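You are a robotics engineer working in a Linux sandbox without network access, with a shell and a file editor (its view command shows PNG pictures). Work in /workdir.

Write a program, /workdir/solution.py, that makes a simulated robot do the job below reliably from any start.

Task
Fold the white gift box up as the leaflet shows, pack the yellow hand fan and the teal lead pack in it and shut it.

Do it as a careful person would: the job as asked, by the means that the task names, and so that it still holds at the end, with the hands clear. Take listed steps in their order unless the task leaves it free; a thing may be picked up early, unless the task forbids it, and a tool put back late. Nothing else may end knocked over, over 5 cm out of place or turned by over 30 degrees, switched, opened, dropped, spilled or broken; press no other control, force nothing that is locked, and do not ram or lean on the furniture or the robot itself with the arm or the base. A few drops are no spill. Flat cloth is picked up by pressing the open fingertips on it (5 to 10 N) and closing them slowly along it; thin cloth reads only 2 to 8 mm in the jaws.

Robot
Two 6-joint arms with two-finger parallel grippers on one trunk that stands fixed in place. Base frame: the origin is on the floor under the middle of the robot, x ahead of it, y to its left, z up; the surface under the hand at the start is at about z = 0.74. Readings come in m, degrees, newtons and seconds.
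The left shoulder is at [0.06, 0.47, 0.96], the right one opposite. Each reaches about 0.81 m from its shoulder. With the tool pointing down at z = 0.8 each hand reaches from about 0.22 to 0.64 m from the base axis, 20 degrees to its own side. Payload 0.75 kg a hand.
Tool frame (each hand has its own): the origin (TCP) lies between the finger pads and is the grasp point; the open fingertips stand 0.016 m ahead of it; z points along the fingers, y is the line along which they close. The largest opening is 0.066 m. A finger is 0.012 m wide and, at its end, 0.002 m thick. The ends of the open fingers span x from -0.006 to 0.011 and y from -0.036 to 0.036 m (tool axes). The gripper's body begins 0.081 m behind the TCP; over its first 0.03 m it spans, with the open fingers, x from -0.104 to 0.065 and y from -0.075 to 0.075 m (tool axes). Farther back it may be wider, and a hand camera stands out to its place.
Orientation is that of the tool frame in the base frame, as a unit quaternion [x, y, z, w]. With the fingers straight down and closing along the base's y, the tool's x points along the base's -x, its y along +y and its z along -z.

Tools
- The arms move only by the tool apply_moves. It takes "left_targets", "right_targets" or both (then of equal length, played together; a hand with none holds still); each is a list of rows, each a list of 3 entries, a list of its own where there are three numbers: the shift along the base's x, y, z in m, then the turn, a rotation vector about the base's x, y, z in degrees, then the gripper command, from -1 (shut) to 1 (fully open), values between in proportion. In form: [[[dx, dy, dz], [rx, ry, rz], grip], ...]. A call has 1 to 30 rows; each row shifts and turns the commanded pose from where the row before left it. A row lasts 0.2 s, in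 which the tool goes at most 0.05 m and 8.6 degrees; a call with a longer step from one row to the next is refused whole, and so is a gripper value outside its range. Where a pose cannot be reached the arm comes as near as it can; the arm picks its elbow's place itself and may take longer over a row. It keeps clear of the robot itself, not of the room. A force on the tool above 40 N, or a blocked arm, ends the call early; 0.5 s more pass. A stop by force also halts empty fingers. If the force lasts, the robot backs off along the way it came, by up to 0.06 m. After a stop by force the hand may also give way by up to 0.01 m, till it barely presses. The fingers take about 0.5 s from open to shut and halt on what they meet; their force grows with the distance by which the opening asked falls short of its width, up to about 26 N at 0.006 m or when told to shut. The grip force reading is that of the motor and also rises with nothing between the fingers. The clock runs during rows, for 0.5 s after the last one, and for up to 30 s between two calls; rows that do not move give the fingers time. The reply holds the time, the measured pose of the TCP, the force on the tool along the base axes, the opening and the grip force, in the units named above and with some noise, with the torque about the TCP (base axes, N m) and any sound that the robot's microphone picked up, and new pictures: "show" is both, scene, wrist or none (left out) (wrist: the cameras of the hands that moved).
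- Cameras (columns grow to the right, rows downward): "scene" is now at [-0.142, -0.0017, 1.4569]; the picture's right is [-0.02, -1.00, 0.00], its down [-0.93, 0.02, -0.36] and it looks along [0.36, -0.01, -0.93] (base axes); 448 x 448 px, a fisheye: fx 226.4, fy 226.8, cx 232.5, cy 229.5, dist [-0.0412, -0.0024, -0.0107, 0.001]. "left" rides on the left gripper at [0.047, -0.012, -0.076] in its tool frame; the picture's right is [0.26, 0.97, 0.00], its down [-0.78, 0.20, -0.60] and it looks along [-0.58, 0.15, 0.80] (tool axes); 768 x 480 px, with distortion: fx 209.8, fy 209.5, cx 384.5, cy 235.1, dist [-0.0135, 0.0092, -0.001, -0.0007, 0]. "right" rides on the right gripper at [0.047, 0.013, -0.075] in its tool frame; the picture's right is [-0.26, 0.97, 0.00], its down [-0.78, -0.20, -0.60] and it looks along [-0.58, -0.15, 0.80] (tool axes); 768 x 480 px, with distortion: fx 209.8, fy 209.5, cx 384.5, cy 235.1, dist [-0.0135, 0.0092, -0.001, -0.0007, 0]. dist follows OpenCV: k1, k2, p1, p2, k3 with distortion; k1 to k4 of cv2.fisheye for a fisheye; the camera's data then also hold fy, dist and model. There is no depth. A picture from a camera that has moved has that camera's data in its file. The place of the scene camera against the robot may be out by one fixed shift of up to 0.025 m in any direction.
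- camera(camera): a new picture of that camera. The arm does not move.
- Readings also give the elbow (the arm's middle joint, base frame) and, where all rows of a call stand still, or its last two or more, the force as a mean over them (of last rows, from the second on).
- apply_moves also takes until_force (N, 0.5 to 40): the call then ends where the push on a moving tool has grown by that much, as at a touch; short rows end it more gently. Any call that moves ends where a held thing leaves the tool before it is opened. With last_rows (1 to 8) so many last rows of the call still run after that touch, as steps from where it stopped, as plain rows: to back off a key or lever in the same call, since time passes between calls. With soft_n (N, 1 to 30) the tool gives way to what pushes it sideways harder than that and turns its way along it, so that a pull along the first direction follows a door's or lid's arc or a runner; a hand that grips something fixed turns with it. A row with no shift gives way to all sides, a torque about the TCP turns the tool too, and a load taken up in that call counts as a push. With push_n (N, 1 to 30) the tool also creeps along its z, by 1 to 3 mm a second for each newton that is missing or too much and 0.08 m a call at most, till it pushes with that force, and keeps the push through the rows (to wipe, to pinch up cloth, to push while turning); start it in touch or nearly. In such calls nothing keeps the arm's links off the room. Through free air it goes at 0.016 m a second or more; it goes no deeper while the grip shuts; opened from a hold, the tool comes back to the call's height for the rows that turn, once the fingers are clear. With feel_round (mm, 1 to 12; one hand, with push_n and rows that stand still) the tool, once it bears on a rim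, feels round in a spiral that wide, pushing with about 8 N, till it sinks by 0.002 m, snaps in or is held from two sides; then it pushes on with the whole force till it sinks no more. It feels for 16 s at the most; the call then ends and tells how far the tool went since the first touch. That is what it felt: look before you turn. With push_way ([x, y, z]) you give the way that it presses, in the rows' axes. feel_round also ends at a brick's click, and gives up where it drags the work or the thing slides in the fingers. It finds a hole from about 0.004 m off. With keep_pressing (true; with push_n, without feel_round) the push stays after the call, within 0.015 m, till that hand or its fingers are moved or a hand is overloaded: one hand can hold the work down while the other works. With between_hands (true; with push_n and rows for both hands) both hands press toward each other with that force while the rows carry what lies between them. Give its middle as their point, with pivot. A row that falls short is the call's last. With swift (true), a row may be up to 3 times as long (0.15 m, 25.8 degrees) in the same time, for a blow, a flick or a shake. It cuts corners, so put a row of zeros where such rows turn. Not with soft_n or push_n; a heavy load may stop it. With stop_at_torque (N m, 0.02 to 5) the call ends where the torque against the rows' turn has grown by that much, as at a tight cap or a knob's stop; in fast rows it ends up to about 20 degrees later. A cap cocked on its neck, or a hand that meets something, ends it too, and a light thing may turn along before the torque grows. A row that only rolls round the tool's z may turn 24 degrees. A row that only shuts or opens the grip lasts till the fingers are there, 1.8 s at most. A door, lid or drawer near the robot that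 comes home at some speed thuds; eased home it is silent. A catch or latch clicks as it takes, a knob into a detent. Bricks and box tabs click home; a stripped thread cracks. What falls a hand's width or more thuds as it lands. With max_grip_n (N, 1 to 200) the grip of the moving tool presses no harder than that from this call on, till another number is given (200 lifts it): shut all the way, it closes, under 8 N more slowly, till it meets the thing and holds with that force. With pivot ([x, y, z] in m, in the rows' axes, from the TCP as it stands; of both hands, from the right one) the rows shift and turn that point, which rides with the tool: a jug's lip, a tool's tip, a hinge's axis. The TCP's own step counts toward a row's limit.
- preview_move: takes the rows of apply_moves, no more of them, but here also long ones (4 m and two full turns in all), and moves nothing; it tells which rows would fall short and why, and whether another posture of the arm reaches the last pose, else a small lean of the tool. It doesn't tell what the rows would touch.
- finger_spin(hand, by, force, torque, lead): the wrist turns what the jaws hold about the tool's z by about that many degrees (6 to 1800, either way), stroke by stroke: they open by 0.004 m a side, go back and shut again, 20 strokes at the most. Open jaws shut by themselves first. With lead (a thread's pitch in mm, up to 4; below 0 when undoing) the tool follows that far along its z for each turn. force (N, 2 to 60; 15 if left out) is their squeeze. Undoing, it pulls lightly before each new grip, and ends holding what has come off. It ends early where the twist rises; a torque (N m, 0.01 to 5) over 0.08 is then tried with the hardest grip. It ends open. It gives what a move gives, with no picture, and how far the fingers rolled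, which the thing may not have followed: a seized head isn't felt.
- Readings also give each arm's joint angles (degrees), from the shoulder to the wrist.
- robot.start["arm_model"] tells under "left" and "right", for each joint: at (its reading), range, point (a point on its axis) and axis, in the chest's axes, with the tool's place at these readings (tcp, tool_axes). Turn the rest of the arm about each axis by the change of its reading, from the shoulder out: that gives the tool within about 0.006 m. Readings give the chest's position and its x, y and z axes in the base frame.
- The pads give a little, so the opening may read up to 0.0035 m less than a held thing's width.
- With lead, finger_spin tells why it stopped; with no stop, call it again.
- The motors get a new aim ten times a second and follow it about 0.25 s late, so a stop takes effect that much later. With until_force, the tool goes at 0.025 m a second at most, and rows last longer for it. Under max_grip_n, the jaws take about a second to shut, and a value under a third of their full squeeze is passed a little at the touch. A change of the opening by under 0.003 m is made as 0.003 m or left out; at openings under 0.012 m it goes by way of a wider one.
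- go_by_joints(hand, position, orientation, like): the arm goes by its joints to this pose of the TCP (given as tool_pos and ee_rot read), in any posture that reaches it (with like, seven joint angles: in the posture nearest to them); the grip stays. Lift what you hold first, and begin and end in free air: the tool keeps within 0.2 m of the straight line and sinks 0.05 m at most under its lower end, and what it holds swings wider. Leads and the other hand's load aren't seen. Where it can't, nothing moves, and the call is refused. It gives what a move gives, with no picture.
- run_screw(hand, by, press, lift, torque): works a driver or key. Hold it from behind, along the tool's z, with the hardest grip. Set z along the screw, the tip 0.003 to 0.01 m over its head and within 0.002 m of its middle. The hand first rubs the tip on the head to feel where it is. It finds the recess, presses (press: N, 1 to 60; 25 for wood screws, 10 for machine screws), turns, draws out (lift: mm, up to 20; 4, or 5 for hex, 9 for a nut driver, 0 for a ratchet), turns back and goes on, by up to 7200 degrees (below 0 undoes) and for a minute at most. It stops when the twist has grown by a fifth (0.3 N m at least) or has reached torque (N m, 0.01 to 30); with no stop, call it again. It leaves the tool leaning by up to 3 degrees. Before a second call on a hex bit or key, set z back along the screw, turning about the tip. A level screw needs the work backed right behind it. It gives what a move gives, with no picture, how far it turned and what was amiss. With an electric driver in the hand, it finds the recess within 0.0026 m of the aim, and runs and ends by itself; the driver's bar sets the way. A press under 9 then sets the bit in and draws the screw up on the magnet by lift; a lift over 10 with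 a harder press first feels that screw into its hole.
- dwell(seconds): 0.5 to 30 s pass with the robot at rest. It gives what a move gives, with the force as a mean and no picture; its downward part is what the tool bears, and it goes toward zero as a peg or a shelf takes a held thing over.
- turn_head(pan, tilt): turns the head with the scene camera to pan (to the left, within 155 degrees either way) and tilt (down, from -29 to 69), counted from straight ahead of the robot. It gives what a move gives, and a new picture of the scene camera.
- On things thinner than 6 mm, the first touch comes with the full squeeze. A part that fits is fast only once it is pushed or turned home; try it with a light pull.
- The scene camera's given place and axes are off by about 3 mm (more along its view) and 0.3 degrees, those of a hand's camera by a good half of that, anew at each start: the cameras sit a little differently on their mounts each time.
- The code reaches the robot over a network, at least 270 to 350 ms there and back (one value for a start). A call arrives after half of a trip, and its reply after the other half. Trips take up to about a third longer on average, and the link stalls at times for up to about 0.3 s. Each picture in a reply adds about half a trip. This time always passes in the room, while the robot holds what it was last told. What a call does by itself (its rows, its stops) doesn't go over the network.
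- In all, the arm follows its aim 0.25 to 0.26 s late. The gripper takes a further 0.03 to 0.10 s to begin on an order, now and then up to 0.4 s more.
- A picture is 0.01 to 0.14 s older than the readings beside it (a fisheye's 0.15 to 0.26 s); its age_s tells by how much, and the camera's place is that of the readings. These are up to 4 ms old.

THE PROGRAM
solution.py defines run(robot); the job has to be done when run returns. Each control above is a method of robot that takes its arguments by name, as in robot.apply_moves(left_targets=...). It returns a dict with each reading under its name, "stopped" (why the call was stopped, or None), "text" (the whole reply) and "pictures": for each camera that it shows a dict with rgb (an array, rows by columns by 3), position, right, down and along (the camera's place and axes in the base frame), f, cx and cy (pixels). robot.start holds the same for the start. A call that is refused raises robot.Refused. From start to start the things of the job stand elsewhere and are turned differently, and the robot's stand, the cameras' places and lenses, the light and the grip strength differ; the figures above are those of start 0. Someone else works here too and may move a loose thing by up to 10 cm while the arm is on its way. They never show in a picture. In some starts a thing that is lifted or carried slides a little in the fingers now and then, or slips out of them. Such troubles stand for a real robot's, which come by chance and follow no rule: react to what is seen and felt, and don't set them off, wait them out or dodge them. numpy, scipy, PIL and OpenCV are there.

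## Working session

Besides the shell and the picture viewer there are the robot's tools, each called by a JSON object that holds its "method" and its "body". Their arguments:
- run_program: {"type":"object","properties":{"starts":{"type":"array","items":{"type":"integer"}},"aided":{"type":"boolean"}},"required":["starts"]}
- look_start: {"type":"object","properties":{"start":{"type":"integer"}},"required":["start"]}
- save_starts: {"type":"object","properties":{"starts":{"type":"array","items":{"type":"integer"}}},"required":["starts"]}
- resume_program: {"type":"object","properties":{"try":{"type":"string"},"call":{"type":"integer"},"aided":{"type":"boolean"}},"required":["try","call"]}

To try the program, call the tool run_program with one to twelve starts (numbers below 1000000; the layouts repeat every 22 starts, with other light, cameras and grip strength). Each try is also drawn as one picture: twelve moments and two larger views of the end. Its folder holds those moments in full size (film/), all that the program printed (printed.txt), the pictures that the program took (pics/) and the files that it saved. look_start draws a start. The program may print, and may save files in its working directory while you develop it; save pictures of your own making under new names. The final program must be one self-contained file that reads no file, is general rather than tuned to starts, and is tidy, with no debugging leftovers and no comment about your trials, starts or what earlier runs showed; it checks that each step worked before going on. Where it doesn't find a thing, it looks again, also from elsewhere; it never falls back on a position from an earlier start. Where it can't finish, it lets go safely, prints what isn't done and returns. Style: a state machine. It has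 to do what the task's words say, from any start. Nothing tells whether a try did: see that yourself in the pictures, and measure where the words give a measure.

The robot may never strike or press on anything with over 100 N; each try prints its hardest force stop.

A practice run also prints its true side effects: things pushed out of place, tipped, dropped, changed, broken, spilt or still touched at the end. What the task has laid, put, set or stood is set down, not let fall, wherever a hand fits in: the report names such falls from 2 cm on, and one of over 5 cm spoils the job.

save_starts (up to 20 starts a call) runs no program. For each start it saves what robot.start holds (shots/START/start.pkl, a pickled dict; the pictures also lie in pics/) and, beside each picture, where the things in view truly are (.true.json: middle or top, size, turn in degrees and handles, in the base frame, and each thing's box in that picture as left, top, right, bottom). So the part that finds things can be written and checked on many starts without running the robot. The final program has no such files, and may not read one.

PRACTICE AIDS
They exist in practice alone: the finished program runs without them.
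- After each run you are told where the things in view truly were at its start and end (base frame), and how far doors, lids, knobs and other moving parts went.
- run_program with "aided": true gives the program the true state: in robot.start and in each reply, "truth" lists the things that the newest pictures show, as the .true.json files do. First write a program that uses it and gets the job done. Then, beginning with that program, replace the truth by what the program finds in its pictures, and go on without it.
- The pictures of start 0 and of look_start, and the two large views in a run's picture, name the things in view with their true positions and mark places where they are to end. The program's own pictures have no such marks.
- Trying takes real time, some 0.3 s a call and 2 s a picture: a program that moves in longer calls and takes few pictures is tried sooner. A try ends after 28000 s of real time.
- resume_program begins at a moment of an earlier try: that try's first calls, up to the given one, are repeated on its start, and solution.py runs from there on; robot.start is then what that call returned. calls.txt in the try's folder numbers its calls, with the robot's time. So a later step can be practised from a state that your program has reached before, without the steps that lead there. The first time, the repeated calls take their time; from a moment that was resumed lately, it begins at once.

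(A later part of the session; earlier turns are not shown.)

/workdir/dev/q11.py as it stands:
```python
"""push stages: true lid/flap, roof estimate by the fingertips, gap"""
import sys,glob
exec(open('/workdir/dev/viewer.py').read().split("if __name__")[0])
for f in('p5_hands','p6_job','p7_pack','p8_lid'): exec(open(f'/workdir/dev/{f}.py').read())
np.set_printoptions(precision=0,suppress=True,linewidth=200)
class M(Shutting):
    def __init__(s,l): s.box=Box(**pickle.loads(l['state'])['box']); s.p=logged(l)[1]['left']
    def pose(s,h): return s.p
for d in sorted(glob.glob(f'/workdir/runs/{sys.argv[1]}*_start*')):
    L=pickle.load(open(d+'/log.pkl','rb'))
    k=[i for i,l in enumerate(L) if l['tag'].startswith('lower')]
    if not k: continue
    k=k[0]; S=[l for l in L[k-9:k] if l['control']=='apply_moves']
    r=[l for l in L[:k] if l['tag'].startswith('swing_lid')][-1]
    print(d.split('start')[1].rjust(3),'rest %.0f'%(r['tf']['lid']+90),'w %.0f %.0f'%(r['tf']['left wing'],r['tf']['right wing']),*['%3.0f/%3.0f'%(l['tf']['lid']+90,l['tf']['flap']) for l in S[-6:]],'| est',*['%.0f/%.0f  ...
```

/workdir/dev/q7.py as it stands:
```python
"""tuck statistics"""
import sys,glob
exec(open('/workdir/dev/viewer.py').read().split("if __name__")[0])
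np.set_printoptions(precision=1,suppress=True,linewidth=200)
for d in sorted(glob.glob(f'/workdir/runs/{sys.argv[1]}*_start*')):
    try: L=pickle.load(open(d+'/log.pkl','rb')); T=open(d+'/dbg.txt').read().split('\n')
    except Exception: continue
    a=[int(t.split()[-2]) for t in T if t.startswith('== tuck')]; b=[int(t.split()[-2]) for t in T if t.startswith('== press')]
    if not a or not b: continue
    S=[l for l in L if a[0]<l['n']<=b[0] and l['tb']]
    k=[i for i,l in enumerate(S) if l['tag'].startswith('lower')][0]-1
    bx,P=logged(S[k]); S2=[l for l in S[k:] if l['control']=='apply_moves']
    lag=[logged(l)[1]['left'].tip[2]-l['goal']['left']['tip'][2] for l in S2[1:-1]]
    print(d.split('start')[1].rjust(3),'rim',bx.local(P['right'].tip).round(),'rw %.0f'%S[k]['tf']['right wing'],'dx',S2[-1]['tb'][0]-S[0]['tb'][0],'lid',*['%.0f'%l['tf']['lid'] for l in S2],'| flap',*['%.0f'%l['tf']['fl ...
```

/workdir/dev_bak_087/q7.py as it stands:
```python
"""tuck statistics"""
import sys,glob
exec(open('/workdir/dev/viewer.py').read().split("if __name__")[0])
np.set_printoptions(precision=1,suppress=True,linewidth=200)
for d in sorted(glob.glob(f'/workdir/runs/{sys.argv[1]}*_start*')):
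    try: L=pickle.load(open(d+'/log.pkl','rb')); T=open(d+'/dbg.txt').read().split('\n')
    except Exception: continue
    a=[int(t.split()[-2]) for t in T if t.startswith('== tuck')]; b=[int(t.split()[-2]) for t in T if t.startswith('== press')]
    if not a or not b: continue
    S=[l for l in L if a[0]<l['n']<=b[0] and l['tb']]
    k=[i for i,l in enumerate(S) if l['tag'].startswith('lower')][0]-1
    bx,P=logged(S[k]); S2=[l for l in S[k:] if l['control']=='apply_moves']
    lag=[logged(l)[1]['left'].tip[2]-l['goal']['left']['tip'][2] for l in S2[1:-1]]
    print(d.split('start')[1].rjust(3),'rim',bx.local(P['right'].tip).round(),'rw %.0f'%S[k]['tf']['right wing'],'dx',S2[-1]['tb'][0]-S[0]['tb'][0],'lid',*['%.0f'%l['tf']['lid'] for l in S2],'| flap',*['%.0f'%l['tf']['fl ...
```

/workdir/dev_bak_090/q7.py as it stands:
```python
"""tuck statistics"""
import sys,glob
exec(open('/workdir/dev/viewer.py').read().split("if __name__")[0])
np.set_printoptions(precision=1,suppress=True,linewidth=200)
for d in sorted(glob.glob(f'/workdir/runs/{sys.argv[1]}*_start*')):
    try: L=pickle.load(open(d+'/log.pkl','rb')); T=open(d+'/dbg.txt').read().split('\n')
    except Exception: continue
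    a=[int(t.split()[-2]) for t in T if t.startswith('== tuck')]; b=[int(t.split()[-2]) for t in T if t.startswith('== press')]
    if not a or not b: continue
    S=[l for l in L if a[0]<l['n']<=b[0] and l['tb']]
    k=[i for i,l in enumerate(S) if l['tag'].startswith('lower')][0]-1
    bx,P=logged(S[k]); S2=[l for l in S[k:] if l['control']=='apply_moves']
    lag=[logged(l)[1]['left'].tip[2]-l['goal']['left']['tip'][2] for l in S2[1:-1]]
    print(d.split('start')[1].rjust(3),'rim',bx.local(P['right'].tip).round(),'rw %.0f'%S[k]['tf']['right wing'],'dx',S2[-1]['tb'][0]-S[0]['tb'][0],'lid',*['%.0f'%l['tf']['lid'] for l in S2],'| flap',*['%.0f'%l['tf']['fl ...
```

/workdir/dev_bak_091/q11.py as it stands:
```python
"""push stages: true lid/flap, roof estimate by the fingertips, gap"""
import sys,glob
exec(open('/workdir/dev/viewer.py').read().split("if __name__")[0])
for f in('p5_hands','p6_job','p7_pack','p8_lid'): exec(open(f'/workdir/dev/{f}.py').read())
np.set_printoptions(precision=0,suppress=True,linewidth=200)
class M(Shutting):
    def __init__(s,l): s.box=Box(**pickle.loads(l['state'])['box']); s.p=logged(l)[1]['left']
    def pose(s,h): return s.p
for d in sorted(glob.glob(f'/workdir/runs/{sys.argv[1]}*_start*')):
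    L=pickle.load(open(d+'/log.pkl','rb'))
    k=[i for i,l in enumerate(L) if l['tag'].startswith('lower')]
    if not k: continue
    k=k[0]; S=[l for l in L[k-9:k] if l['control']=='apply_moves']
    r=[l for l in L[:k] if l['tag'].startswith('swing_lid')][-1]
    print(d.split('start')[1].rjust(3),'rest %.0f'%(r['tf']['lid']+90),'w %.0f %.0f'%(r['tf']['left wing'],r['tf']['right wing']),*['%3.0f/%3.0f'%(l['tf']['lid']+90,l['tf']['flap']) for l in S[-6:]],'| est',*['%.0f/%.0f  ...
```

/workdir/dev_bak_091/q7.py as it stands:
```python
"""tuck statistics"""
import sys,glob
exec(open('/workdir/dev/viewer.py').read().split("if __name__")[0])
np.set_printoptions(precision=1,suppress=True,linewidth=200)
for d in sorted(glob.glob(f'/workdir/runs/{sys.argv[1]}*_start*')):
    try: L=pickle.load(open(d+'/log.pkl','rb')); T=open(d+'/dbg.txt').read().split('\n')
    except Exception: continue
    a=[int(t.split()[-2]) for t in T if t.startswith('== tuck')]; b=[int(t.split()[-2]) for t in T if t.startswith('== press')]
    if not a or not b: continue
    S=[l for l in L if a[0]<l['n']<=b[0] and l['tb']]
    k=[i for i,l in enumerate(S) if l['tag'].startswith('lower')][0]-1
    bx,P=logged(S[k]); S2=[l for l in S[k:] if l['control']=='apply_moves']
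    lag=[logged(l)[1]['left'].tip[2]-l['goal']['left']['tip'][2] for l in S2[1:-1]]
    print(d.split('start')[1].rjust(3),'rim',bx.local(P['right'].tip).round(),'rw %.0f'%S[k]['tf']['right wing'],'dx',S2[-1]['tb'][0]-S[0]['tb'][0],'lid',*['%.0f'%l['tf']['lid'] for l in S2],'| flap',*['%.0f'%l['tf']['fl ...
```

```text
truly, at the end (base frame, m): white gift box middle [0.379, 0.002, 0.741], turned -91.0 degrees; white gift box left wall top middle [0.38, 0.118, 0.816], turned to 88.4 degrees (shut 90.0, open 0.0); white gift box right wall top middle [0.377, -0.114, 0.816], turned to 96.6 degrees (shut 90.0, open 0.0); white gift box left lid wing middle [0.381, 0.109, 0.786], turned to 95.8 degrees (shut 90.0, open 0.0); white gift box left outer wall middle [0.38, 0.12, 0.779], turned to 89.7 degrees (shut 90.0, open 0.0); white gift box left inner wall middle [0.38, 0.115, 0.779], turned to 91.1 degrees (shut 90.0, open 0.0); white gift box right lid wing middle [0.379, -0.106, 0.786], turned to 93.9 degrees (shut 90.0, open 0.0); white gift box right outer wall middle [0.377, -0.117, 0.779], turned to 89.7 degrees (shut 90.0, open 0.0); white gift box right inner wall middle [0.377, -0.111, 0.779], turned to 83.0 degrees (shut 90.0, open 0.0); white gift box lid middle [0.379, 0.002, 0.814], turned to 91.5 degrees (shut 90.0, open 0.0); white gift box back wall middle [0.432, 0.001, 0.779], turned to 90.8 degrees (shut 90.0, open 0.0); white gift box front wall middle [0.325, 0.003, 0.778], turned to 89.4 degrees (shut 90.0, open 0.0); gift box leaflet middle [0.717, -0.17, 0.873], turned -90.0 degrees
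truly, parts that move: white gift box right lid wing turns from 90 (shut) to 0 (open) degrees: 0 at the start, 0 to 172 on the way, 93.9 at the end; white gift box left front ear turns from 90 (shut) to 0 (open) degrees: -0 at the start, -75.6 to 166.5 on the way, 89.5 at the end; white gift box left outer wall turns from 90 (shut) to 0 (open) degrees: -0 at the start, -0.5 to 90.3 on the way, 89.7 at the end; white gift box left wall top turns from 90 (shut) to 0 (open) degrees: 0 at the start, -3.6 to 93 on the way, 88.4 at the end; white gift box right back ear turns from 90 (shut) to 0 (open) degrees: 0 at the start, -73.1 to 153 on the way, 89.5 at the end; white gift box front wall turns from 90 (shut) to 0 (open) degrees: -0 at the start, -0 to 163.9 on the way, 89.4 at the end; white gift box left back ear turns from 90 (shut) to 0 (open) degrees: 0 at the start, -73 to 151.8 on the way, 89.5 at the end; white gift box left inner wall turns from 90 (shut) to 0 (open) degrees: 0 at the start, 0 to 108.4 on the way, 91.1 at the end
Done: the box is folded, packed and shut.
n354 real 959 (379, 2, -1.0, 0) lid=92

start 142: the program ran to its end; ended at 871 s after 396 calls; force stops 0; side effects: none; picture: runs/092_start142/film.png
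truly, at the start (base frame, m): white gift box middle [0.323, 0.002, 0.741], turned -120.0 degrees; yellow hand fan middle [0.339, 0.397, 0.774], turned 154.0 degrees; white gift box inside top [0.327, 0.0, 0.742], turned -120.0 degrees; teal lead pack middle [0.363, -0.354, 0.751], turned -33.0 degrees; white gift box back wall middle [0.402, -0.044, 0.741], turned to -0.0 degrees (shut 90.0, open 0.0); white gift box right back ear middle [0.329, -0.164, 0.741], turned to 0.0 degrees (shut 90.0, open 0.0); white gift box lid middle [0.479, -0.089, 0.741], turned to -0.0 degrees (shut 90.0, open 0.0); white gift box right lid wing middle [0.409, -0.209, 0.741], turned to 0.0 degrees (shut 90.0, open 0.0); white gift box left wall top middle [0.422, 0.171, 0.741], turned to 0.0 degrees (shut 90.0, open 0.0); white gift box left outer wall middle [0.402, 0.137, 0.741], turned to -0.0 degrees (shut 90.0, open 0.0); white gift box left front ear middle [0.317, 0.168, 0.741], turned to -0.0 degrees (shut 90.0, open 0.0); white gift box left inner wall middle [0.442, 0.205, 0.741], turned to 0.0 degrees (shut 90.0, open 0.0); white gift box tuck flap middle [0.554, -0.133, 0.741], turned to -0.0 degrees (shut 90.0, open 0.0); white gift box right outer wall middle [0.244, -0.133, 0.741], turned to -0.0 degrees (shut 90.0, open 0.0); white gift box left back ear middle [0.471, 0.077, 0.741], turned to 0.0 degrees (shut 90.0, open 0.0); white gift box right wall top middle [0.224, -0.167, 0.741], turned to 0.0 degrees (shut 90.0, open 0.0)
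truly, at the end (base frame, m): white gift box right wall top middle [0.385, -0.134, 0.816], turned to 96.4 degrees (shut 90.0, open 0.0); white gift box left wall top middle [0.396, 0.098, 0.816], turned to 87.6 degrees (shut 90.0, open 0.0); white gift box right lid wing middle [0.387, -0.125, 0.786], turned to 96.0 degrees (shut 90.0, open 0.0); white gift box right outer wall middle [0.385, -0.136, 0.779], turned to 89.7 degrees (shut 90.0, open 0.0); white gift box right inner wall middle [0.385, -0.131, 0.779], turned to 83.0 degrees (shut 90.0, open 0.0); white gift box left lid wing middle [0.397, 0.092, 0.786], turned to 89.3 degrees (shut 90.0, open 0.0); white gift box left outer wall middle [0.396, 0.1, 0.779], turned to 89.7 degrees (shut 90.0, open 0.0); white gift box left inner wall middle [0.396, 0.095, 0.779], turned to 91.9 degrees (shut 90.0, open 0.0); white gift box lid middle [0.391, -0.018, 0.814], turned to 91.3 degrees (shut 90.0, open 0.0); white gift box back wall middle [0.444, -0.021, 0.779], turned to 91.0 degrees (shut 90.0, open 0.0); white gift box front wall middle [0.337, -0.015, 0.778], turned to 89.3 degrees (shut 90.0, open 0.0); white gift box tuck flap middle [0.339, -0.016, 0.777], turned to 88.4 degrees (shut 90.0, open 0.0); gift box leaflet middle [0.765, 0.024, 0.873], turned -90.0 degrees
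truly, parts that move: white gift box back wall turns from 90 (shut) to 0 (open) degrees: -0 at the start, -0 to 164.9 on the way, 91 at the end; white gift box right back ear turns from 90 (shut) to 0 (open) degrees: 0 at the start, -73 to 152.8 on the way, 89.5 at the end; white gift box lid turns from 90 (shut) to 0 (open) degrees: -0 at the start, -140 to 91.5 on the way, 91.3 at the end; white gift box right lid wing turns from 90 (shut) to 0 (open) degrees: 0 at the start, 0 to 172 on the way, 96 at the end; white gift box left wall top turns from 90 (shut) to 0 (open) degrees: 0 at the start, -1.8 to 93.5 on the way, 87.6 at the end; white gift box left outer wall turns from 90 (shut) to 0 (open) degrees: -0 at the start, -0.3 to 90.3 on the way, 89.7 at the end; white gift box left front ear turns from 90 (shut) to 0 (open) degrees: -0 at the start, -75.2 to 161.6 on the way, 89.5 at the end; white gift box left inner wall turns from 90 (shut) to 0 (open) degrees: 0 at the start, 0 to 103.7 on the way, 91.9 at the end
Done: the box is folded, packed and shut.
n396 real 1000 (391, -18, -3.0, 0) lid=91

start 143: the program ran to its end; ended at 822 s after 367 calls; force stops 0; side effects: none; picture: runs/092_start143/film.png
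truly, at the start (base frame, m): white gift box middle [0.291, 0.08, 0.741], turned -77.0 degrees; yellow hand fan middle [0.433, 0.377, 0.774], turned 113.0 degrees; white gift box inside top [0.295, 0.081, 0.742], turned -77.0 degrees; teal lead pack middle [0.486, -0.211, 0.751], turned 34.0 degrees; white gift box left back ear middle [0.346, 0.236, 0.741], turned to 0.0 degrees (shut 90.0, open 0.0); white gift box left lid wing middle [0.435, 0.256, 0.741], turned to 0.0 degrees (shut 90.0, open 0.0); white gift box back wall middle [0.38, 0.101, 0.741], turned to -0.0 degrees (shut 90.0, open 0.0); white gift box left outer wall middle [0.255, 0.232, 0.741], turned to -0.0 degrees (shut 90.0, open 0.0); white gift box lid middle [0.467, 0.121, 0.741], turned to -0.0 degrees (shut 90.0, open 0.0); white gift box left wall top middle [0.246, 0.27, 0.741], turned to 0.0 degrees (shut 90.0, open 0.0); white gift box left inner wall middle [0.237, 0.309, 0.741], turned to 0.0 degrees (shut 90.0, open 0.0); white gift box right front ear middle [0.236, -0.077, 0.741], turned to -0.0 degrees (shut 90.0, open 0.0); white gift box right outer wall middle [0.327, -0.072, 0.741], turned to -0.0 degrees (shut 90.0, open 0.0); white gift box right wall top middle [0.336, -0.111, 0.741], turned to 0.0 degrees (shut 90.0, open 0.0); white gift box tuck flap middle [0.551, 0.141, 0.741], turned to -0.0 degrees (shut 90.0, open 0.0); white gift box right inner wall middle [0.345, -0.149, 0.741], turned to 0.0 degrees (shut 90.0, open 0.0)
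truly, at the end (base frame, m): white gift box middle [0.379, 0.002, 0.741], turned -91.0 degrees; white gift box left wall top middle [0.381, 0.118, 0.816], turned to 87.7 degrees (shut 90.0, open 0.0); white gift box right wall top middle [0.377, -0.115, 0.816], turned to 90.6 degrees (shut 90.0, open 0.0); white gift box right lid wing middle [0.378, -0.108, 0.786], turned to 90.9 degrees (shut 90.0, open 0.0); white gift box left lid wing middle [0.382, 0.11, 0.786], turned to 93.5 degrees (shut 90.0, open 0.0); white gift box left outer wall middle [0.381, 0.12, 0.779], turned to 89.7 degrees (shut 90.0, open 0.0); white gift box right outer wall middle [0.377, -0.117, 0.779], turned to 89.7 degrees (shut 90.0, open 0.0); white gift box left inner wall middle [0.381, 0.115, 0.779], turned to 91.7 degrees (shut 90.0, open 0.0); white gift box right inner wall middle [0.377, -0.112, 0.779], turned to 88.9 degrees (shut 90.0, open 0.0); white gift box lid middle [0.379, 0.002, 0.814], turned to 91.5 degrees (shut 90.0, open 0.0); white gift box back wall middle [0.432, 0.001, 0.779], turned to 90.8 degrees (shut 90.0, open 0.0); white gift box front wall middle [0.325, 0.003, 0.778], turned to 89.4 degrees (shut 90.0, open 0.0); gift box leaflet middle [0.712, 0.063, 0.873], turned -92.0 degrees; manual carton middle [0.7, -0.45, 0.795], turned -88.0 degrees
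truly, parts that move: white gift box left back ear turns from 90 (shut) to 0 (open) degrees: 0 at the start, -73.9 to 153.8 on the way, 89.5 at the end; white gift box left lid wing turns from 90 (shut) to 0 (open) degrees: 0 at the start, 0 to 172 on the way, 93.5 at the end; white gift box back wall turns from 90 (shut) to 0 (open) degrees: -0 at the start, -0 to 165.2 on the way, 90.8 at the end; white gift box left outer wall turns from 90 (shut) to 0 (open) degrees: -0 at the start, -0.1 to 89.8 on the way, 89.7 at the end; white gift box lid turns from 90 (shut) to 0 (open) degrees: -0 at the start, -140 to 91.5 on the way, 91.5 at the end; white gift box left wall top turns from 90 (shut) to 0 (open) degrees: 0 at the start, -3.8 to 92.9 on the way, 87.7 at the end; white gift box left inner wall turns from 90 (shut) to 0 (open) degrees: 0 at the start, 0 to 105.6 on the way, 91.7 at the end; white gift box right front ear turns from 90 (shut) to 0 (open) degrees: -0 at the start, -75.1 to 161.4 on the way, 89.5 at the end
Done: the box is folded, packed and shut.
n367 real 969 (379, 2, -1.0, 0) lid=92

start 144: the program ran to its end; ended at 1030 s after 481 calls; force stops 0; side effects: none; picture: runs/092_start144/film.png
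truly, at the start (base frame, m): white gift box middle [0.318, 0.058, 0.741], turned -96.0 degrees; yellow hand fan middle [0.437, 0.383, 0.774], turned 13.0 degrees; white gift box inside top [0.322, 0.057, 0.742], turned -96.0 degrees; teal lead pack middle [0.57, -0.195, 0.751], turned 61.0 degrees; white gift box left outer wall middle [0.333, 0.213, 0.741], turned to -0.0 degrees (shut 90.0, open 0.0); white gift box left wall top middle [0.337, 0.253, 0.741], turned to 0.0 degrees (shut 90.0, open 0.0); white gift box left back ear middle [0.421, 0.188, 0.741], turned to 0.0 degrees (shut 90.0, open 0.0); white gift box left inner wall middle [0.341, 0.292, 0.741], turned to 0.0 degrees (shut 90.0, open 0.0); white gift box left front ear middle [0.243, 0.206, 0.741], turned to -0.0 degrees (shut 90.0, open 0.0); white gift box left lid wing middle [0.511, 0.178, 0.741], turned to 0.0 degrees (shut 90.0, open 0.0); white gift box back wall middle [0.409, 0.049, 0.741], turned to -0.0 degrees (shut 90.0, open 0.0); white gift box front wall middle [0.228, 0.067, 0.741], turned to -0.0 degrees (shut 90.0, open 0.0); white gift box lid middle [0.498, 0.04, 0.741], turned to -0.0 degrees (shut 90.0, open 0.0); white gift box tuck flap middle [0.584, 0.031, 0.741], turned to -0.0 degrees (shut 90.0, open 0.0); white gift box right back ear middle [0.393, -0.09, 0.741], turned to 0.0 degrees (shut 90.0, open 0.0)
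truly, at the end (base frame, m): white gift box left wall top middle [0.368, 0.112, 0.816], turned to 86.4 degrees (shut 90.0, open 0.0); white gift box right wall top middle [0.364, -0.121, 0.816], turned to 96.3 degrees (shut 90.0, open 0.0); white gift box left outer wall middle [0.368, 0.114, 0.779], turned to 89.7 degrees (shut 90.0, open 0.0); white gift box left inner wall middle [0.368, 0.109, 0.779], turned to 93.0 degrees (shut 90.0, open 0.0); white gift box right lid wing middle [0.366, -0.113, 0.786], turned to 93.3 degrees (shut 90.0, open 0.0); white gift box right outer wall middle [0.364, -0.123, 0.779], turned to 89.7 degrees (shut 90.0, open 0.0); white gift box right inner wall middle [0.364, -0.118, 0.779], turned to 83.1 degrees (shut 90.0, open 0.0); white gift box lid middle [0.366, -0.005, 0.814], turned to 91.4 degrees (shut 90.0, open 0.0); white gift box back wall middle [0.419, -0.005, 0.779], turned to 90.8 degrees (shut 90.0, open 0.0); white gift box front wall middle [0.312, -0.004, 0.778], turned to 89.4 degrees (shut 90.0, open 0.0); white gift box tuck flap middle [0.314, -0.004, 0.777], turned to 88.2 degrees (shut 90.0, open 0.0); gift box leaflet middle [0.757, 0.068, 0.873], turned -89.0 degrees
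truly, parts that move: white gift box left outer wall turns from 90 (shut) to 0 (open) degrees: -0 at the start, -0 to 90.3 on the way, 89.7 at the end; white gift box left wall top turns from 90 (shut) to 0 (open) degrees: 0 at the start, -3.3 to 92.7 on the way, 86.4 at the end; white gift box left back ear turns from 90 (shut) to 0 (open) degrees: 0 at the start, -71.3 to 153.2 on the way, 89.5 at the end; white gift box left inner wall turns from 90 (shut) to 0 (open) degrees: 0 at the start, 0 to 123.7 on the way, 93 at the end; white gift box left front ear turns from 90 (shut) to 0 (open) degrees: -0 at the start, -76 to 146.3 on the way, 89.5 at the end; white gift box left lid wing turns from 90 (shut) to 0 (open) degrees: 0 at the start, 0 to 172 on the way, 94.5 at the end; white gift box back wall turns from 90 (shut) to 0 (open) degrees: -0 at the start, -0 to 164.6 on the way, 90.8 at the end; white gift box front wall turns from 90 (shut) to 0 (open) degrees: -0 at the start, -0 to 164 on the way, 89.4 at the end
Trouble in "fold the left side": the left side wall did not click.
Trouble in "press the lid shut": the lid has sprung open.
Trouble in "press the lid shut": the lid has sprung open.
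Done: the box is folded, packed and shut.
n481 real 1201 (367, -7, -1.0, 0) lid=91

start 145: the program ran to its end; ended at 799 s after 349 calls; force stops 1, the hardest at 40 N; side effects: none; picture: runs/092_start145/film.png
truly, at the start (base frame, m): white gift box middle [0.332, -0.047, 0.741], turned -90.0 degrees; yellow hand fan middle [0.507, 0.245, 0.774], turned -11.0 degrees; white gift box inside top [0.336, -0.047, 0.742], turned -90.0 degrees; teal lead pack middle [0.48, -0.331, 0.751], turned 77.0 degrees; white gift box right outer wall middle [0.332, -0.203, 0.741], turned to -0.0 degrees (shut 90.0, open 0.0); white gift box right back ear middle [0.421, -0.187, 0.741], turned to 0.0 degrees (shut 90.0, open 0.0); white gift box right wall top middle [0.332, -0.243, 0.741], turned to 0.0 degrees (shut 90.0, open 0.0); white gift box right inner wall middle [0.332, -0.282, 0.741], turned to 0.0 degrees (shut 90.0, open 0.0); white gift box right front ear middle [0.242, -0.186, 0.741], turned to -0.0 degrees (shut 90.0, open 0.0); white gift box right lid wing middle [0.512, -0.185, 0.741], turned to 0.0 degrees (shut 90.0, open 0.0); white gift box back wall middle [0.423, -0.047, 0.741], turned to -0.0 degrees (shut 90.0, open 0.0); white gift box left outer wall middle [0.332, 0.109, 0.741], turned to -0.0 degrees (shut 90.0, open 0.0); white gift box left wall top middle [0.332, 0.149, 0.741], turned to 0.0 degrees (shut 90.0, open 0.0); white gift box front wall middle [0.241, -0.047, 0.741], turned to -0.0 degrees (shut 90.0, open 0.0); white gift box lid middle [0.513, -0.047, 0.741], turned to -0.0 degrees (shut 90.0, open 0.0); white gift box left inner wall middle [0.332, 0.188, 0.741], turned to 0.0 degrees (shut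 90.0, open 0.0)
truly, at the end (base frame, m): white gift box right wall top middle [0.376, -0.114, 0.816], turned to 96.1 degrees (shut 90.0, open 0.0); white gift box left wall top middle [0.379, 0.118, 0.816], turned to 88.7 degrees (shut 90.0, open 0.0); white gift box right lid wing middle [0.377, -0.106, 0.786], turned to 94.9 degrees (shut 90.0, open 0.0); white gift box left lid wing middle [0.38, 0.111, 0.786], turned to 92.4 degrees (shut 90.0, open 0.0); white gift box right outer wall middle [0.376, -0.117, 0.779], turned to 89.7 degrees (shut 90.0, open 0.0); white gift box left outer wall middle [0.379, 0.12, 0.779], turned to 89.7 degrees (shut 90.0, open 0.0); white gift box right inner wall middle [0.376, -0.112, 0.779], turned to 83.4 degrees (shut 90.0, open 0.0); white gift box left inner wall middle [0.379, 0.115, 0.779], turned to 90.8 degrees (shut 90.0, open 0.0); white gift box lid middle [0.378, 0.002, 0.814], turned to 91.5 degrees (shut 90.0, open 0.0); white gift box back wall middle [0.43, 0.001, 0.779], turned to 90.8 degrees (shut 90.0, open 0.0); white gift box front wall middle [0.324, 0.003, 0.778], turned to 89.4 degrees (shut 90.0, open 0.0); white gift box tuck flap middle [0.326, 0.003, 0.777], turned to 88.2 degrees (shut 90.0, open 0.0); gift box leaflet middle [0.762, -0.01, 0.873], turned -90.0 degrees
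truly, parts that move: white gift box right outer wall turns from 90 (shut) to 0 (open) degrees: -0 at the start, -0 to 90.3 on the way, 89.7 at the end; white gift box right back ear turns from 90 (shut) to 0 (open) degrees: 0 at the start, -71.4 to 154.6 on the way, 89.5 at the end; white gift box right wall top turns from 90 (shut) to 0 (open) degrees: 0 at the start, -3.3 to 96.3 on the way, 96.1 at the end; white gift box right inner wall turns from 90 (shut) to 0 (open) degrees: 0 at the start, -0.1 to 100.6 on the way, 83.4 at the end; white gift box right front ear turns from 90 (shut) to 0 (open) degrees: -0 at the start, -75.8 to 155.2 on the way, 89.5 at the end; white gift box right lid wing turns from 90 (shut) to 0 (open) degrees: 0 at the start, 0 to 172 on the way, 94.9 at the end; white gift box back wall turns from 90 (shut) to 0 (open) degrees: -0 at the start, -0 to 164.2 on the way, 90.8 at the end; white gift box left outer wall turns from 90 (shut) to 0 (open) degrees: -0 at the start, -0.3 to 89.7 on the way, 89.7 at the end
Done: the box is folded, packed and shut.
n349 real 913 (377, 2, -1.0, 0) lid=92

start 153: the program ran to its end; ended at 775 s after 344 calls; force stops 1, the hardest at 40 N; side effects: none; picture: runs/092_start153/film.png
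truly, at the start (base frame, m): white gift box middle [0.286, -0.005, 0.741], turned -113.0 degrees; yellow hand fan middle [0.313, 0.425, 0.774], turned 110.0 degrees; white gift box inside top [0.289, -0.007, 0.742], turned -113.0 degrees; teal lead pack middle [0.352, -0.41, 0.751], turned -48.0 degrees; white gift box left wall top middle [0.362, 0.175, 0.741], turned to 0.0 degrees (shut 90.0, open 0.0); white gift box left inner wall middle [0.378, 0.211, 0.741], turned to 0.0 degrees (shut 90.0, open 0.0); white gift box left outer wall middle [0.347, 0.138, 0.741], turned to -0.0 degrees (shut 90.0, open 0.0); white gift box left back ear middle [0.422, 0.088, 0.741], turned to 0.0 degrees (shut 90.0, open 0.0); white gift box left front ear middle [0.258, 0.158, 0.741], turned to -0.0 degrees (shut 90.0, open 0.0); white gift box left lid wing middle [0.506, 0.051, 0.741], turned to 0.0 degrees (shut 90.0, open 0.0); white gift box back wall middle [0.369, -0.041, 0.741], turned to -0.0 degrees (shut 90.0, open 0.0); white gift box front wall middle [0.202, 0.03, 0.741], turned to -0.0 degrees (shut 90.0, open 0.0); white gift box right outer wall middle [0.225, -0.149, 0.741], turned to -0.0 degrees (shut 90.0, open 0.0); white gift box right back ear middle [0.313, -0.169, 0.741], turned to 0.0 degrees (shut 90.0, open 0.0); white gift box right wall top middle [0.209, -0.185, 0.741], turned to 0.0 degrees (shut 90.0, open 0.0); white gift box right front ear middle [0.149, -0.099, 0.741], turned to -0.0 degrees (shut 90.0, open 0.0)
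truly, at the end (base frame, m): white gift box middle [0.374, -0.003, 0.741], turned -92.0 degrees; white gift box right wall top middle [0.37, -0.119, 0.816], turned to 96.9 degrees (shut 90.0, open 0.0); white gift box left wall top middle [0.377, 0.113, 0.816], turned to 89.1 degrees (shut 90.0, open 0.0); white gift box right lid wing middle [0.372, -0.113, 0.786], turned to 91.6 degrees (shut 90.0, open 0.0); white gift box right outer wall middle [0.37, -0.122, 0.779], turned to 89.7 degrees (shut 90.0, open 0.0); white gift box left lid wing middle [0.378, 0.103, 0.786], turned to 96.5 degrees (shut 90.0, open 0.0); white gift box left outer wall middle [0.377, 0.115, 0.779], turned to 89.7 degrees (shut 90.0, open 0.0); white gift box right inner wall middle [0.37, -0.117, 0.779], turned to 82.5 degrees (shut 90.0, open 0.0); white gift box left inner wall middle [0.377, 0.11, 0.779], turned to 90.4 degrees (shut 90.0, open 0.0); white gift box lid middle [0.374, -0.003, 0.814], turned to 91.5 degrees (shut 90.0, open 0.0); white gift box back wall middle [0.427, -0.005, 0.779], turned to 90.8 degrees (shut 90.0, open 0.0); white gift box front wall middle [0.32, -0.002, 0.778], turned to 89.3 degrees (shut 90.0, open 0.0); white gift box tuck flap middle [0.322, -0.002, 0.777], turned to 88.2 degrees (shut 90.0, open 0.0); gift box leaflet middle [0.712, -0.01, 0.873], turned -90.0 degrees
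truly, parts that move: white gift box left wall top turns from 90 (shut) to 0 (open) degrees: 0 at the start, -3.5 to 97 on the way, 89.1 at the end; white gift box left inner wall turns from 90 (shut) to 0 (open) degrees: 0 at the start, 0 to 107.1 on the way, 90.4 at the end; white gift box left outer wall turns from 90 (shut) to 0 (open) degrees: -0 at the start, -0.3 to 90.3 on the way, 89.7 at the end; white gift box left back ear turns from 90 (shut) to 0 (open) degrees: 0 at the start, -74.1 to 148.2 on the way, 89.5 at the end; white gift box left front ear turns from 90 (shut) to 0 (open) degrees: -0 at the start, -76.4 to 162.8 on the way, 89.5 at the end; white gift box left lid wing turns from 90 (shut) to 0 (open) degrees: 0 at the start, 0 to 172 on the way, 96.5 at the end; white gift box back wall turns from 90 (shut) to 0 (open) degrees: -0 at the start, -0 to 165.1 on the way, 90.8 at the end; white gift box front wall turns from 90 (shut) to 0 (open) degrees: -0 at the start, -0 to 164.1 on the way, 89.3 at the end
Done: the box is folded, packed and shut.
n344 real 964 (374, -3, -2.0, 0) lid=92

start 150: the program ran to its end; ended at 824 s after 360 calls; force stops 0; side effects: none; picture: runs/092_start150/film.png
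truly, at the start (base frame, m): white gift box middle [0.287, -0.013, 0.741], turned -96.0 degrees; yellow hand fan middle [0.45, 0.432, 0.774], turned -149.0 degrees; white gift box inside top [0.291, -0.013, 0.742], turned -96.0 degrees; teal lead pack middle [0.424, -0.341, 0.751], turned 107.0 degrees; white gift box left back ear middle [0.392, 0.116, 0.741], turned to 0.0 degrees (shut 90.0, open 0.0); white gift box left wall top middle [0.31, 0.182, 0.741], turned to 0.0 degrees (shut 90.0, open 0.0); white gift box left inner wall middle [0.314, 0.221, 0.741], turned to 0.0 degrees (shut 90.0, open 0.0); white gift box right back ear middle [0.36, -0.162, 0.741], turned to 0.0 degrees (shut 90.0, open 0.0); white gift box left outer wall middle [0.305, 0.142, 0.741], turned to -0.0 degrees (shut 90.0, open 0.0); white gift box back wall middle [0.378, -0.023, 0.741], turned to -0.0 degrees (shut 90.0, open 0.0); white gift box right outer wall middle [0.27, -0.168, 0.741], turned to -0.0 degrees (shut 90.0, open 0.0); white gift box left lid wing middle [0.483, 0.104, 0.741], turned to 0.0 degrees (shut 90.0, open 0.0); white gift box right wall top middle [0.265, -0.207, 0.741], turned to 0.0 degrees (shut 90.0, open 0.0); white gift box right lid wing middle [0.452, -0.171, 0.741], turned to 0.0 degrees (shut 90.0, open 0.0); white gift box lid middle [0.467, -0.033, 0.741], turned to -0.0 degrees (shut 90.0, open 0.0); white gift box right front ear middle [0.183, -0.142, 0.741], turned to -0.0 degrees (shut 90.0, open 0.0)
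truly, at the end (base frame, m): white gift box middle [0.38, 0.0, 0.741], turned -92.0 degrees; white gift box right wall top middle [0.376, -0.116, 0.816], turned to 96.4 degrees (shut 90.0, open 0.0); white gift box left wall top middle [0.385, 0.116, 0.816], turned to 88.0 degrees (shut 90.0, open 0.0); white gift box right lid wing middle [0.377, -0.107, 0.786], turned to 95.6 degrees (shut 90.0, open 0.0); white gift box right outer wall middle [0.376, -0.119, 0.779], turned to 89.7 degrees (shut 90.0, open 0.0); white gift box left lid wing middle [0.386, 0.109, 0.786], turned to 91.9 degrees (shut 90.0, open 0.0); white gift box left outer wall middle [0.385, 0.118, 0.779], turned to 89.7 degrees (shut 90.0, open 0.0); white gift box right inner wall middle [0.376, -0.113, 0.779], turned to 83.0 degrees (shut 90.0, open 0.0); white gift box left inner wall middle [0.385, 0.113, 0.779], turned to 91.5 degrees (shut 90.0, open 0.0); white gift box lid middle [0.38, 0.0, 0.814], turned to 91.3 degrees (shut 90.0, open 0.0); white gift box back wall middle [0.433, -0.002, 0.779], turned to 91.0 degrees (shut 90.0, open 0.0); white gift box front wall middle [0.327, 0.002, 0.778], turned to 89.3 degrees (shut 90.0, open 0.0); white gift box tuck flap middle [0.329, 0.002, 0.777], turned to 88.4 degrees (shut 90.0, open 0.0); gift box leaflet middle [0.724, 0.039, 0.873], turned -90.0 degrees; manual carton middle [0.7, -0.45, 0.795], turned -88.0 degrees
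truly, parts that move: white gift box left back ear turns from 90 (shut) to 0 (open) degrees: 0 at the start, -73 to 151.1 on the way, 89.5 at the end; white gift box left wall top turns from 90 (shut) to 0 (open) degrees: 0 at the start, -2.2 to 94.9 on the way, 88 at the end; white gift box left inner wall turns from 90 (shut) to 0 (open) degrees: 0 at the start, -0.3 to 109.3 on the way, 91.5 at the end; white gift box right back ear turns from 90 (shut) to 0 (open) degrees: 0 at the start, -73.1 to 152.9 on the way, 89.5 at the end; white gift box left outer wall turns from 90 (shut) to 0 (open) degrees: -0 at the start, -0.2 to 90.3 on the way, 89.7 at the end; white gift box back wall turns from 90 (shut) to 0 (open) degrees: -0 at the start, -0 to 164.8 on the way, 91 at the end; white gift box right outer wall turns from 90 (shut) to 0 (open) degrees: -0 at the start, -0 to 89.7 on the way, 89.7 at the end; white gift box left lid wing turns from 90 (shut) to 0 (open) degrees: 0 at the start, 0 to 172 on the way, 91.9 at the end
Done: the box is folded, packed and shut.
n360 real 939 (380, 0, -2.0, 0) lid=91
```

```bash
cd /workdir; python3 dev/q7.py 092; python3 dev/q11.py 092;  grep -E "Trouble" runs/092_start*/dbg.txt; awk '/== press the lid/{f=1} f' runs/092_start144/dbg.txt | cut -c1-200
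```

```text
136 rim [ -52. -110.   80.] rw 95 dx 10 lid 30 32 37 42 46 51 58 67 67 65 69 | flap 113 113 113 113 113 113 113 113 110 105 105 | lag 5 6 6 6 6 4 2 1 1 | stops 1
137 rim [ -50. -108.   78.] rw 93 dx 6 lid 33 37 41 42 42 43 42 55 59 70 | flap 116 116 116 116 118 120 120 119 122 104 | lag 1 1 3 7 11 10 2 1 | stops 0
138 rim [ -50. -109.   78.] rw 96 dx 5 lid 30 33 38 42 47 51 61 62 67 | flap 113 113 113 113 113 113 113 113 106 | lag 2 3 3 3 3 -2 -4 | stops 0
139 rim [ -46. -111.   79.] rw 92 dx -1 lid 29 32 36 41 45 50 53 56 57 67 | flap 120 122 121 123 123 123 124 129 128 106 | lag 0 1 -1 -0 0 2 2 1 | stops 0
140 rim [ -51. -106.   77.] rw 94 dx -1 lid 32 35 39 43 43 43 44 55 60 69 | flap 122 124 124 124 124 126 128 126 129 105 | lag 0 0 1 4 8 10 1 -1 | stops 0
141 rim [ -46. -111.   79.] rw 94 dx 1 lid 33 40 43 48 53 58 65 66 69 | flap 113 113 113 113 113 113 113 113 105 | lag 2 3 3 2 3 -0 -1 | stops 0
142 rim [ -49. -112.   78.] rw 96 dx 12 lid 35 38 44 48 53 62 64 65 71 | flap 113 113 113 113 113 105 106 106 104 | lag 3 5 5 5 6 -3 -4 | stops 1
143 rim [ -46. -112.   79.] rw 91 dx 0 lid 30 32 36 40 45 49 54 58 59 66 | flap 119 116 116 116 118 120 120 124 124 106 | lag 5 6 5 4 4 4 2 1 | stops 0
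144 rim [ -49. -106.   79.] rw 93 dx 2 lid 33 40 44 48 52 56 63 63 69 | flap 113 113 113 113 113 113 113 113 105 | lag -1 -0 1 0 1 0 -1 | stops 0
145 rim [ -49. -110.   79.] rw 95 dx 3 lid 35 39 43 49 54 58 64 65 70 | flap 113 113 113 113 113 113 113 113 104 | lag 1 2 1 1 1 1 -2 | stops 0
150 rim [ -45. -107.   77.] rw 96 dx 8 lid 32 32 34 37 42 46 49 49 56 60 65 | flap 113 113 113 111 113 113 113 113 112 113 107 | lag 7 5 8 8 7 10 9 6 2 | stops 1
153 rim [ -46. -108.   79.] rw 92 dx 4 lid 33 38 42 47 51 55 64 64 70 | flap 113 113 113 113 113 113 113 113 105 | lag 3 3 3 3 3 -1 -2 | stops 0
136 rest 86 w 94 95 120/102 119/109 118/113 119/113 119/113 120/113 | est 117/117 g49 117/117 g49 117/117 g49 max 113
137 rest 78 w 92 93 118/ 86 121/101 120/108 121/112 123/116 123/116 | est 118/118 g50 120/123 g45 120/123 g45 max 122
138 rest 86 w 90 96 120/107 118/113 119/113 119/113 119/113 120/113 | est 119/116 g51 119/116 g51 119/116 g51 max 113
139 rest 84 w 92 92 118/ 86 120/105 119/113 118/116 118/119 119/120 | est 118/117 g51 118/121 g46 119/121 g46 max 129
140 rest 85 w 90 94 119/ 86 122/105 121/113 120/116 122/120 122/122 | est 120/119 g50 122/123 g45 122/124 g44 max 129
141 rest 85 w 96 94 124/104 122/111 122/113 122/113 122/113 123/113 | est 120/117 g51 120/117 g51 120/118 g51 max 113
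142 rest 92 w 87 96 124/110 124/113 124/113 124/113 125/113 125/113 | est 118/118 g51 118/118 g51 118/118 g51 max 113
143 rest 89 w 94 91 121/101 119/107 119/110 120/114 120/118 120/119 | est 118/118 g46 119/121 g42 118/123 g41 max 124
144 rest 81 w 95 93 120/107 119/113 121/113 123/113 123/113 123/113 | est 120/116 g49 121/116 g49 121/116 g49 max 113
145 rest 82 w 92 95 122/109 122/113 124/113 125/113 125/113 125/113 | est 120/118 g51 120/119 g51 120/120 g51 max 113
150 rest 82 w 92 96 114/106 113/112 116/113 119/113 120/113 122/113 | est 118/117 g46 118/117 g46 117/120 g46 max 113
153 rest 86 w 97 92 122/106 120/113 121/113 121/113 121/113 123/113 | est 117/118 g52 117/118 g52 115/119 g52 max 113
runs/092_start144/dbg.txt:>> Trouble in "fold the left side": the left side wall did not click.
runs/092_start144/dbg.txt:>> Trouble in "press the lid shut": the lid has sprung open.
runs/092_start144/dbg.txt:>> Trouble in "press the lid shut": the lid has sprung open.
== press the lid shut 421 t894
#422 press_lid l e[-3  1 -2] | flap=102 lid=75
#423 press_lid l e[-2  1 -2] | flap=94 lid=85
#424 press_lid l e[-3  4 -4] | flap=88 lid=91
#425 press_lid l e[-3  5 -5] | 
#427 press_lid l e[-1  0 -1] | 
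  insp(316+6287* 315+6282 315+6327) 430 t910 [376.   0.  -0.] err [ 0.4  1.6 -0.2] lid=76/91 flap=90/88 lw=90/95 rw=90/93
>> Trouble in "press the lid shut": the lid has sprung open.
#436 back_off<take_stock l e[0 0 0] r e[ 0 -1  0] | 
#437 back_off<take_stock l e[ 0  0 -1] r e[-1 -2  1] | 
  insp(558+10289 613+10363 626+10378*) 441 t932 [376.   0.  -0.] err [ 0.3  1.7 -0.2] lid=67/91 flap=98/88 lw=91/95 rw=90/93
== return to the lid 441 t932
== press the lid shut 442 t939
#443 press_lid l e[-3  0 -3] | 
#444 press_lid l e[-2  1 -5] | 
#445 press_lid l e[-1  3 -4] | 
#446 press_lid l e[-2  3 -5] | 
#448 press_lid l e[ 1 -1 -1] | 
  insp(314+5921* 321+5743 312+5979) 452 t957 [376.   1.  -0.] err [ 0.   2.9 -0.3] lid=102/92 flap=90/88 lw=91/95 rw=90/93
>> Trouble in "press the lid shut": the lid has sprung open.
#459 back_off<take_stock l e[0 0 0] r e[0 0 0] | 
#460 back_off<take_stock l e[-2  0 -2] r e[ 1  0 -1] | 
  insp(575+10172 608+10242* 614+10072) 464 t980 [376.   1.  -0.] err [ 0.2  2.9 -0.3] lid=50/92 flap=43/88 lw=90/95 rw=89/93
== return to the lid 464 t980
== press the lid shut 468 t998
#469 press_lid l e[-3  2 -4] | 
#470 press_lid l e[-3  3 -5] | 
#471 press_lid l e[-3  4 -4] | 
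#472 press_lid l e[-3  5 -5] | 
#474 press_lid l e[1 1 0] | 
  insp(318+5908* 317+5929 309+5929) 478 t1016 [376.   2.  -0.] err [-0.1  3.6 -0.3] lid=98/91 flap=90/88 lw=90/94 rw=89/93
>> Done: the box is folded, packed and shut.
```

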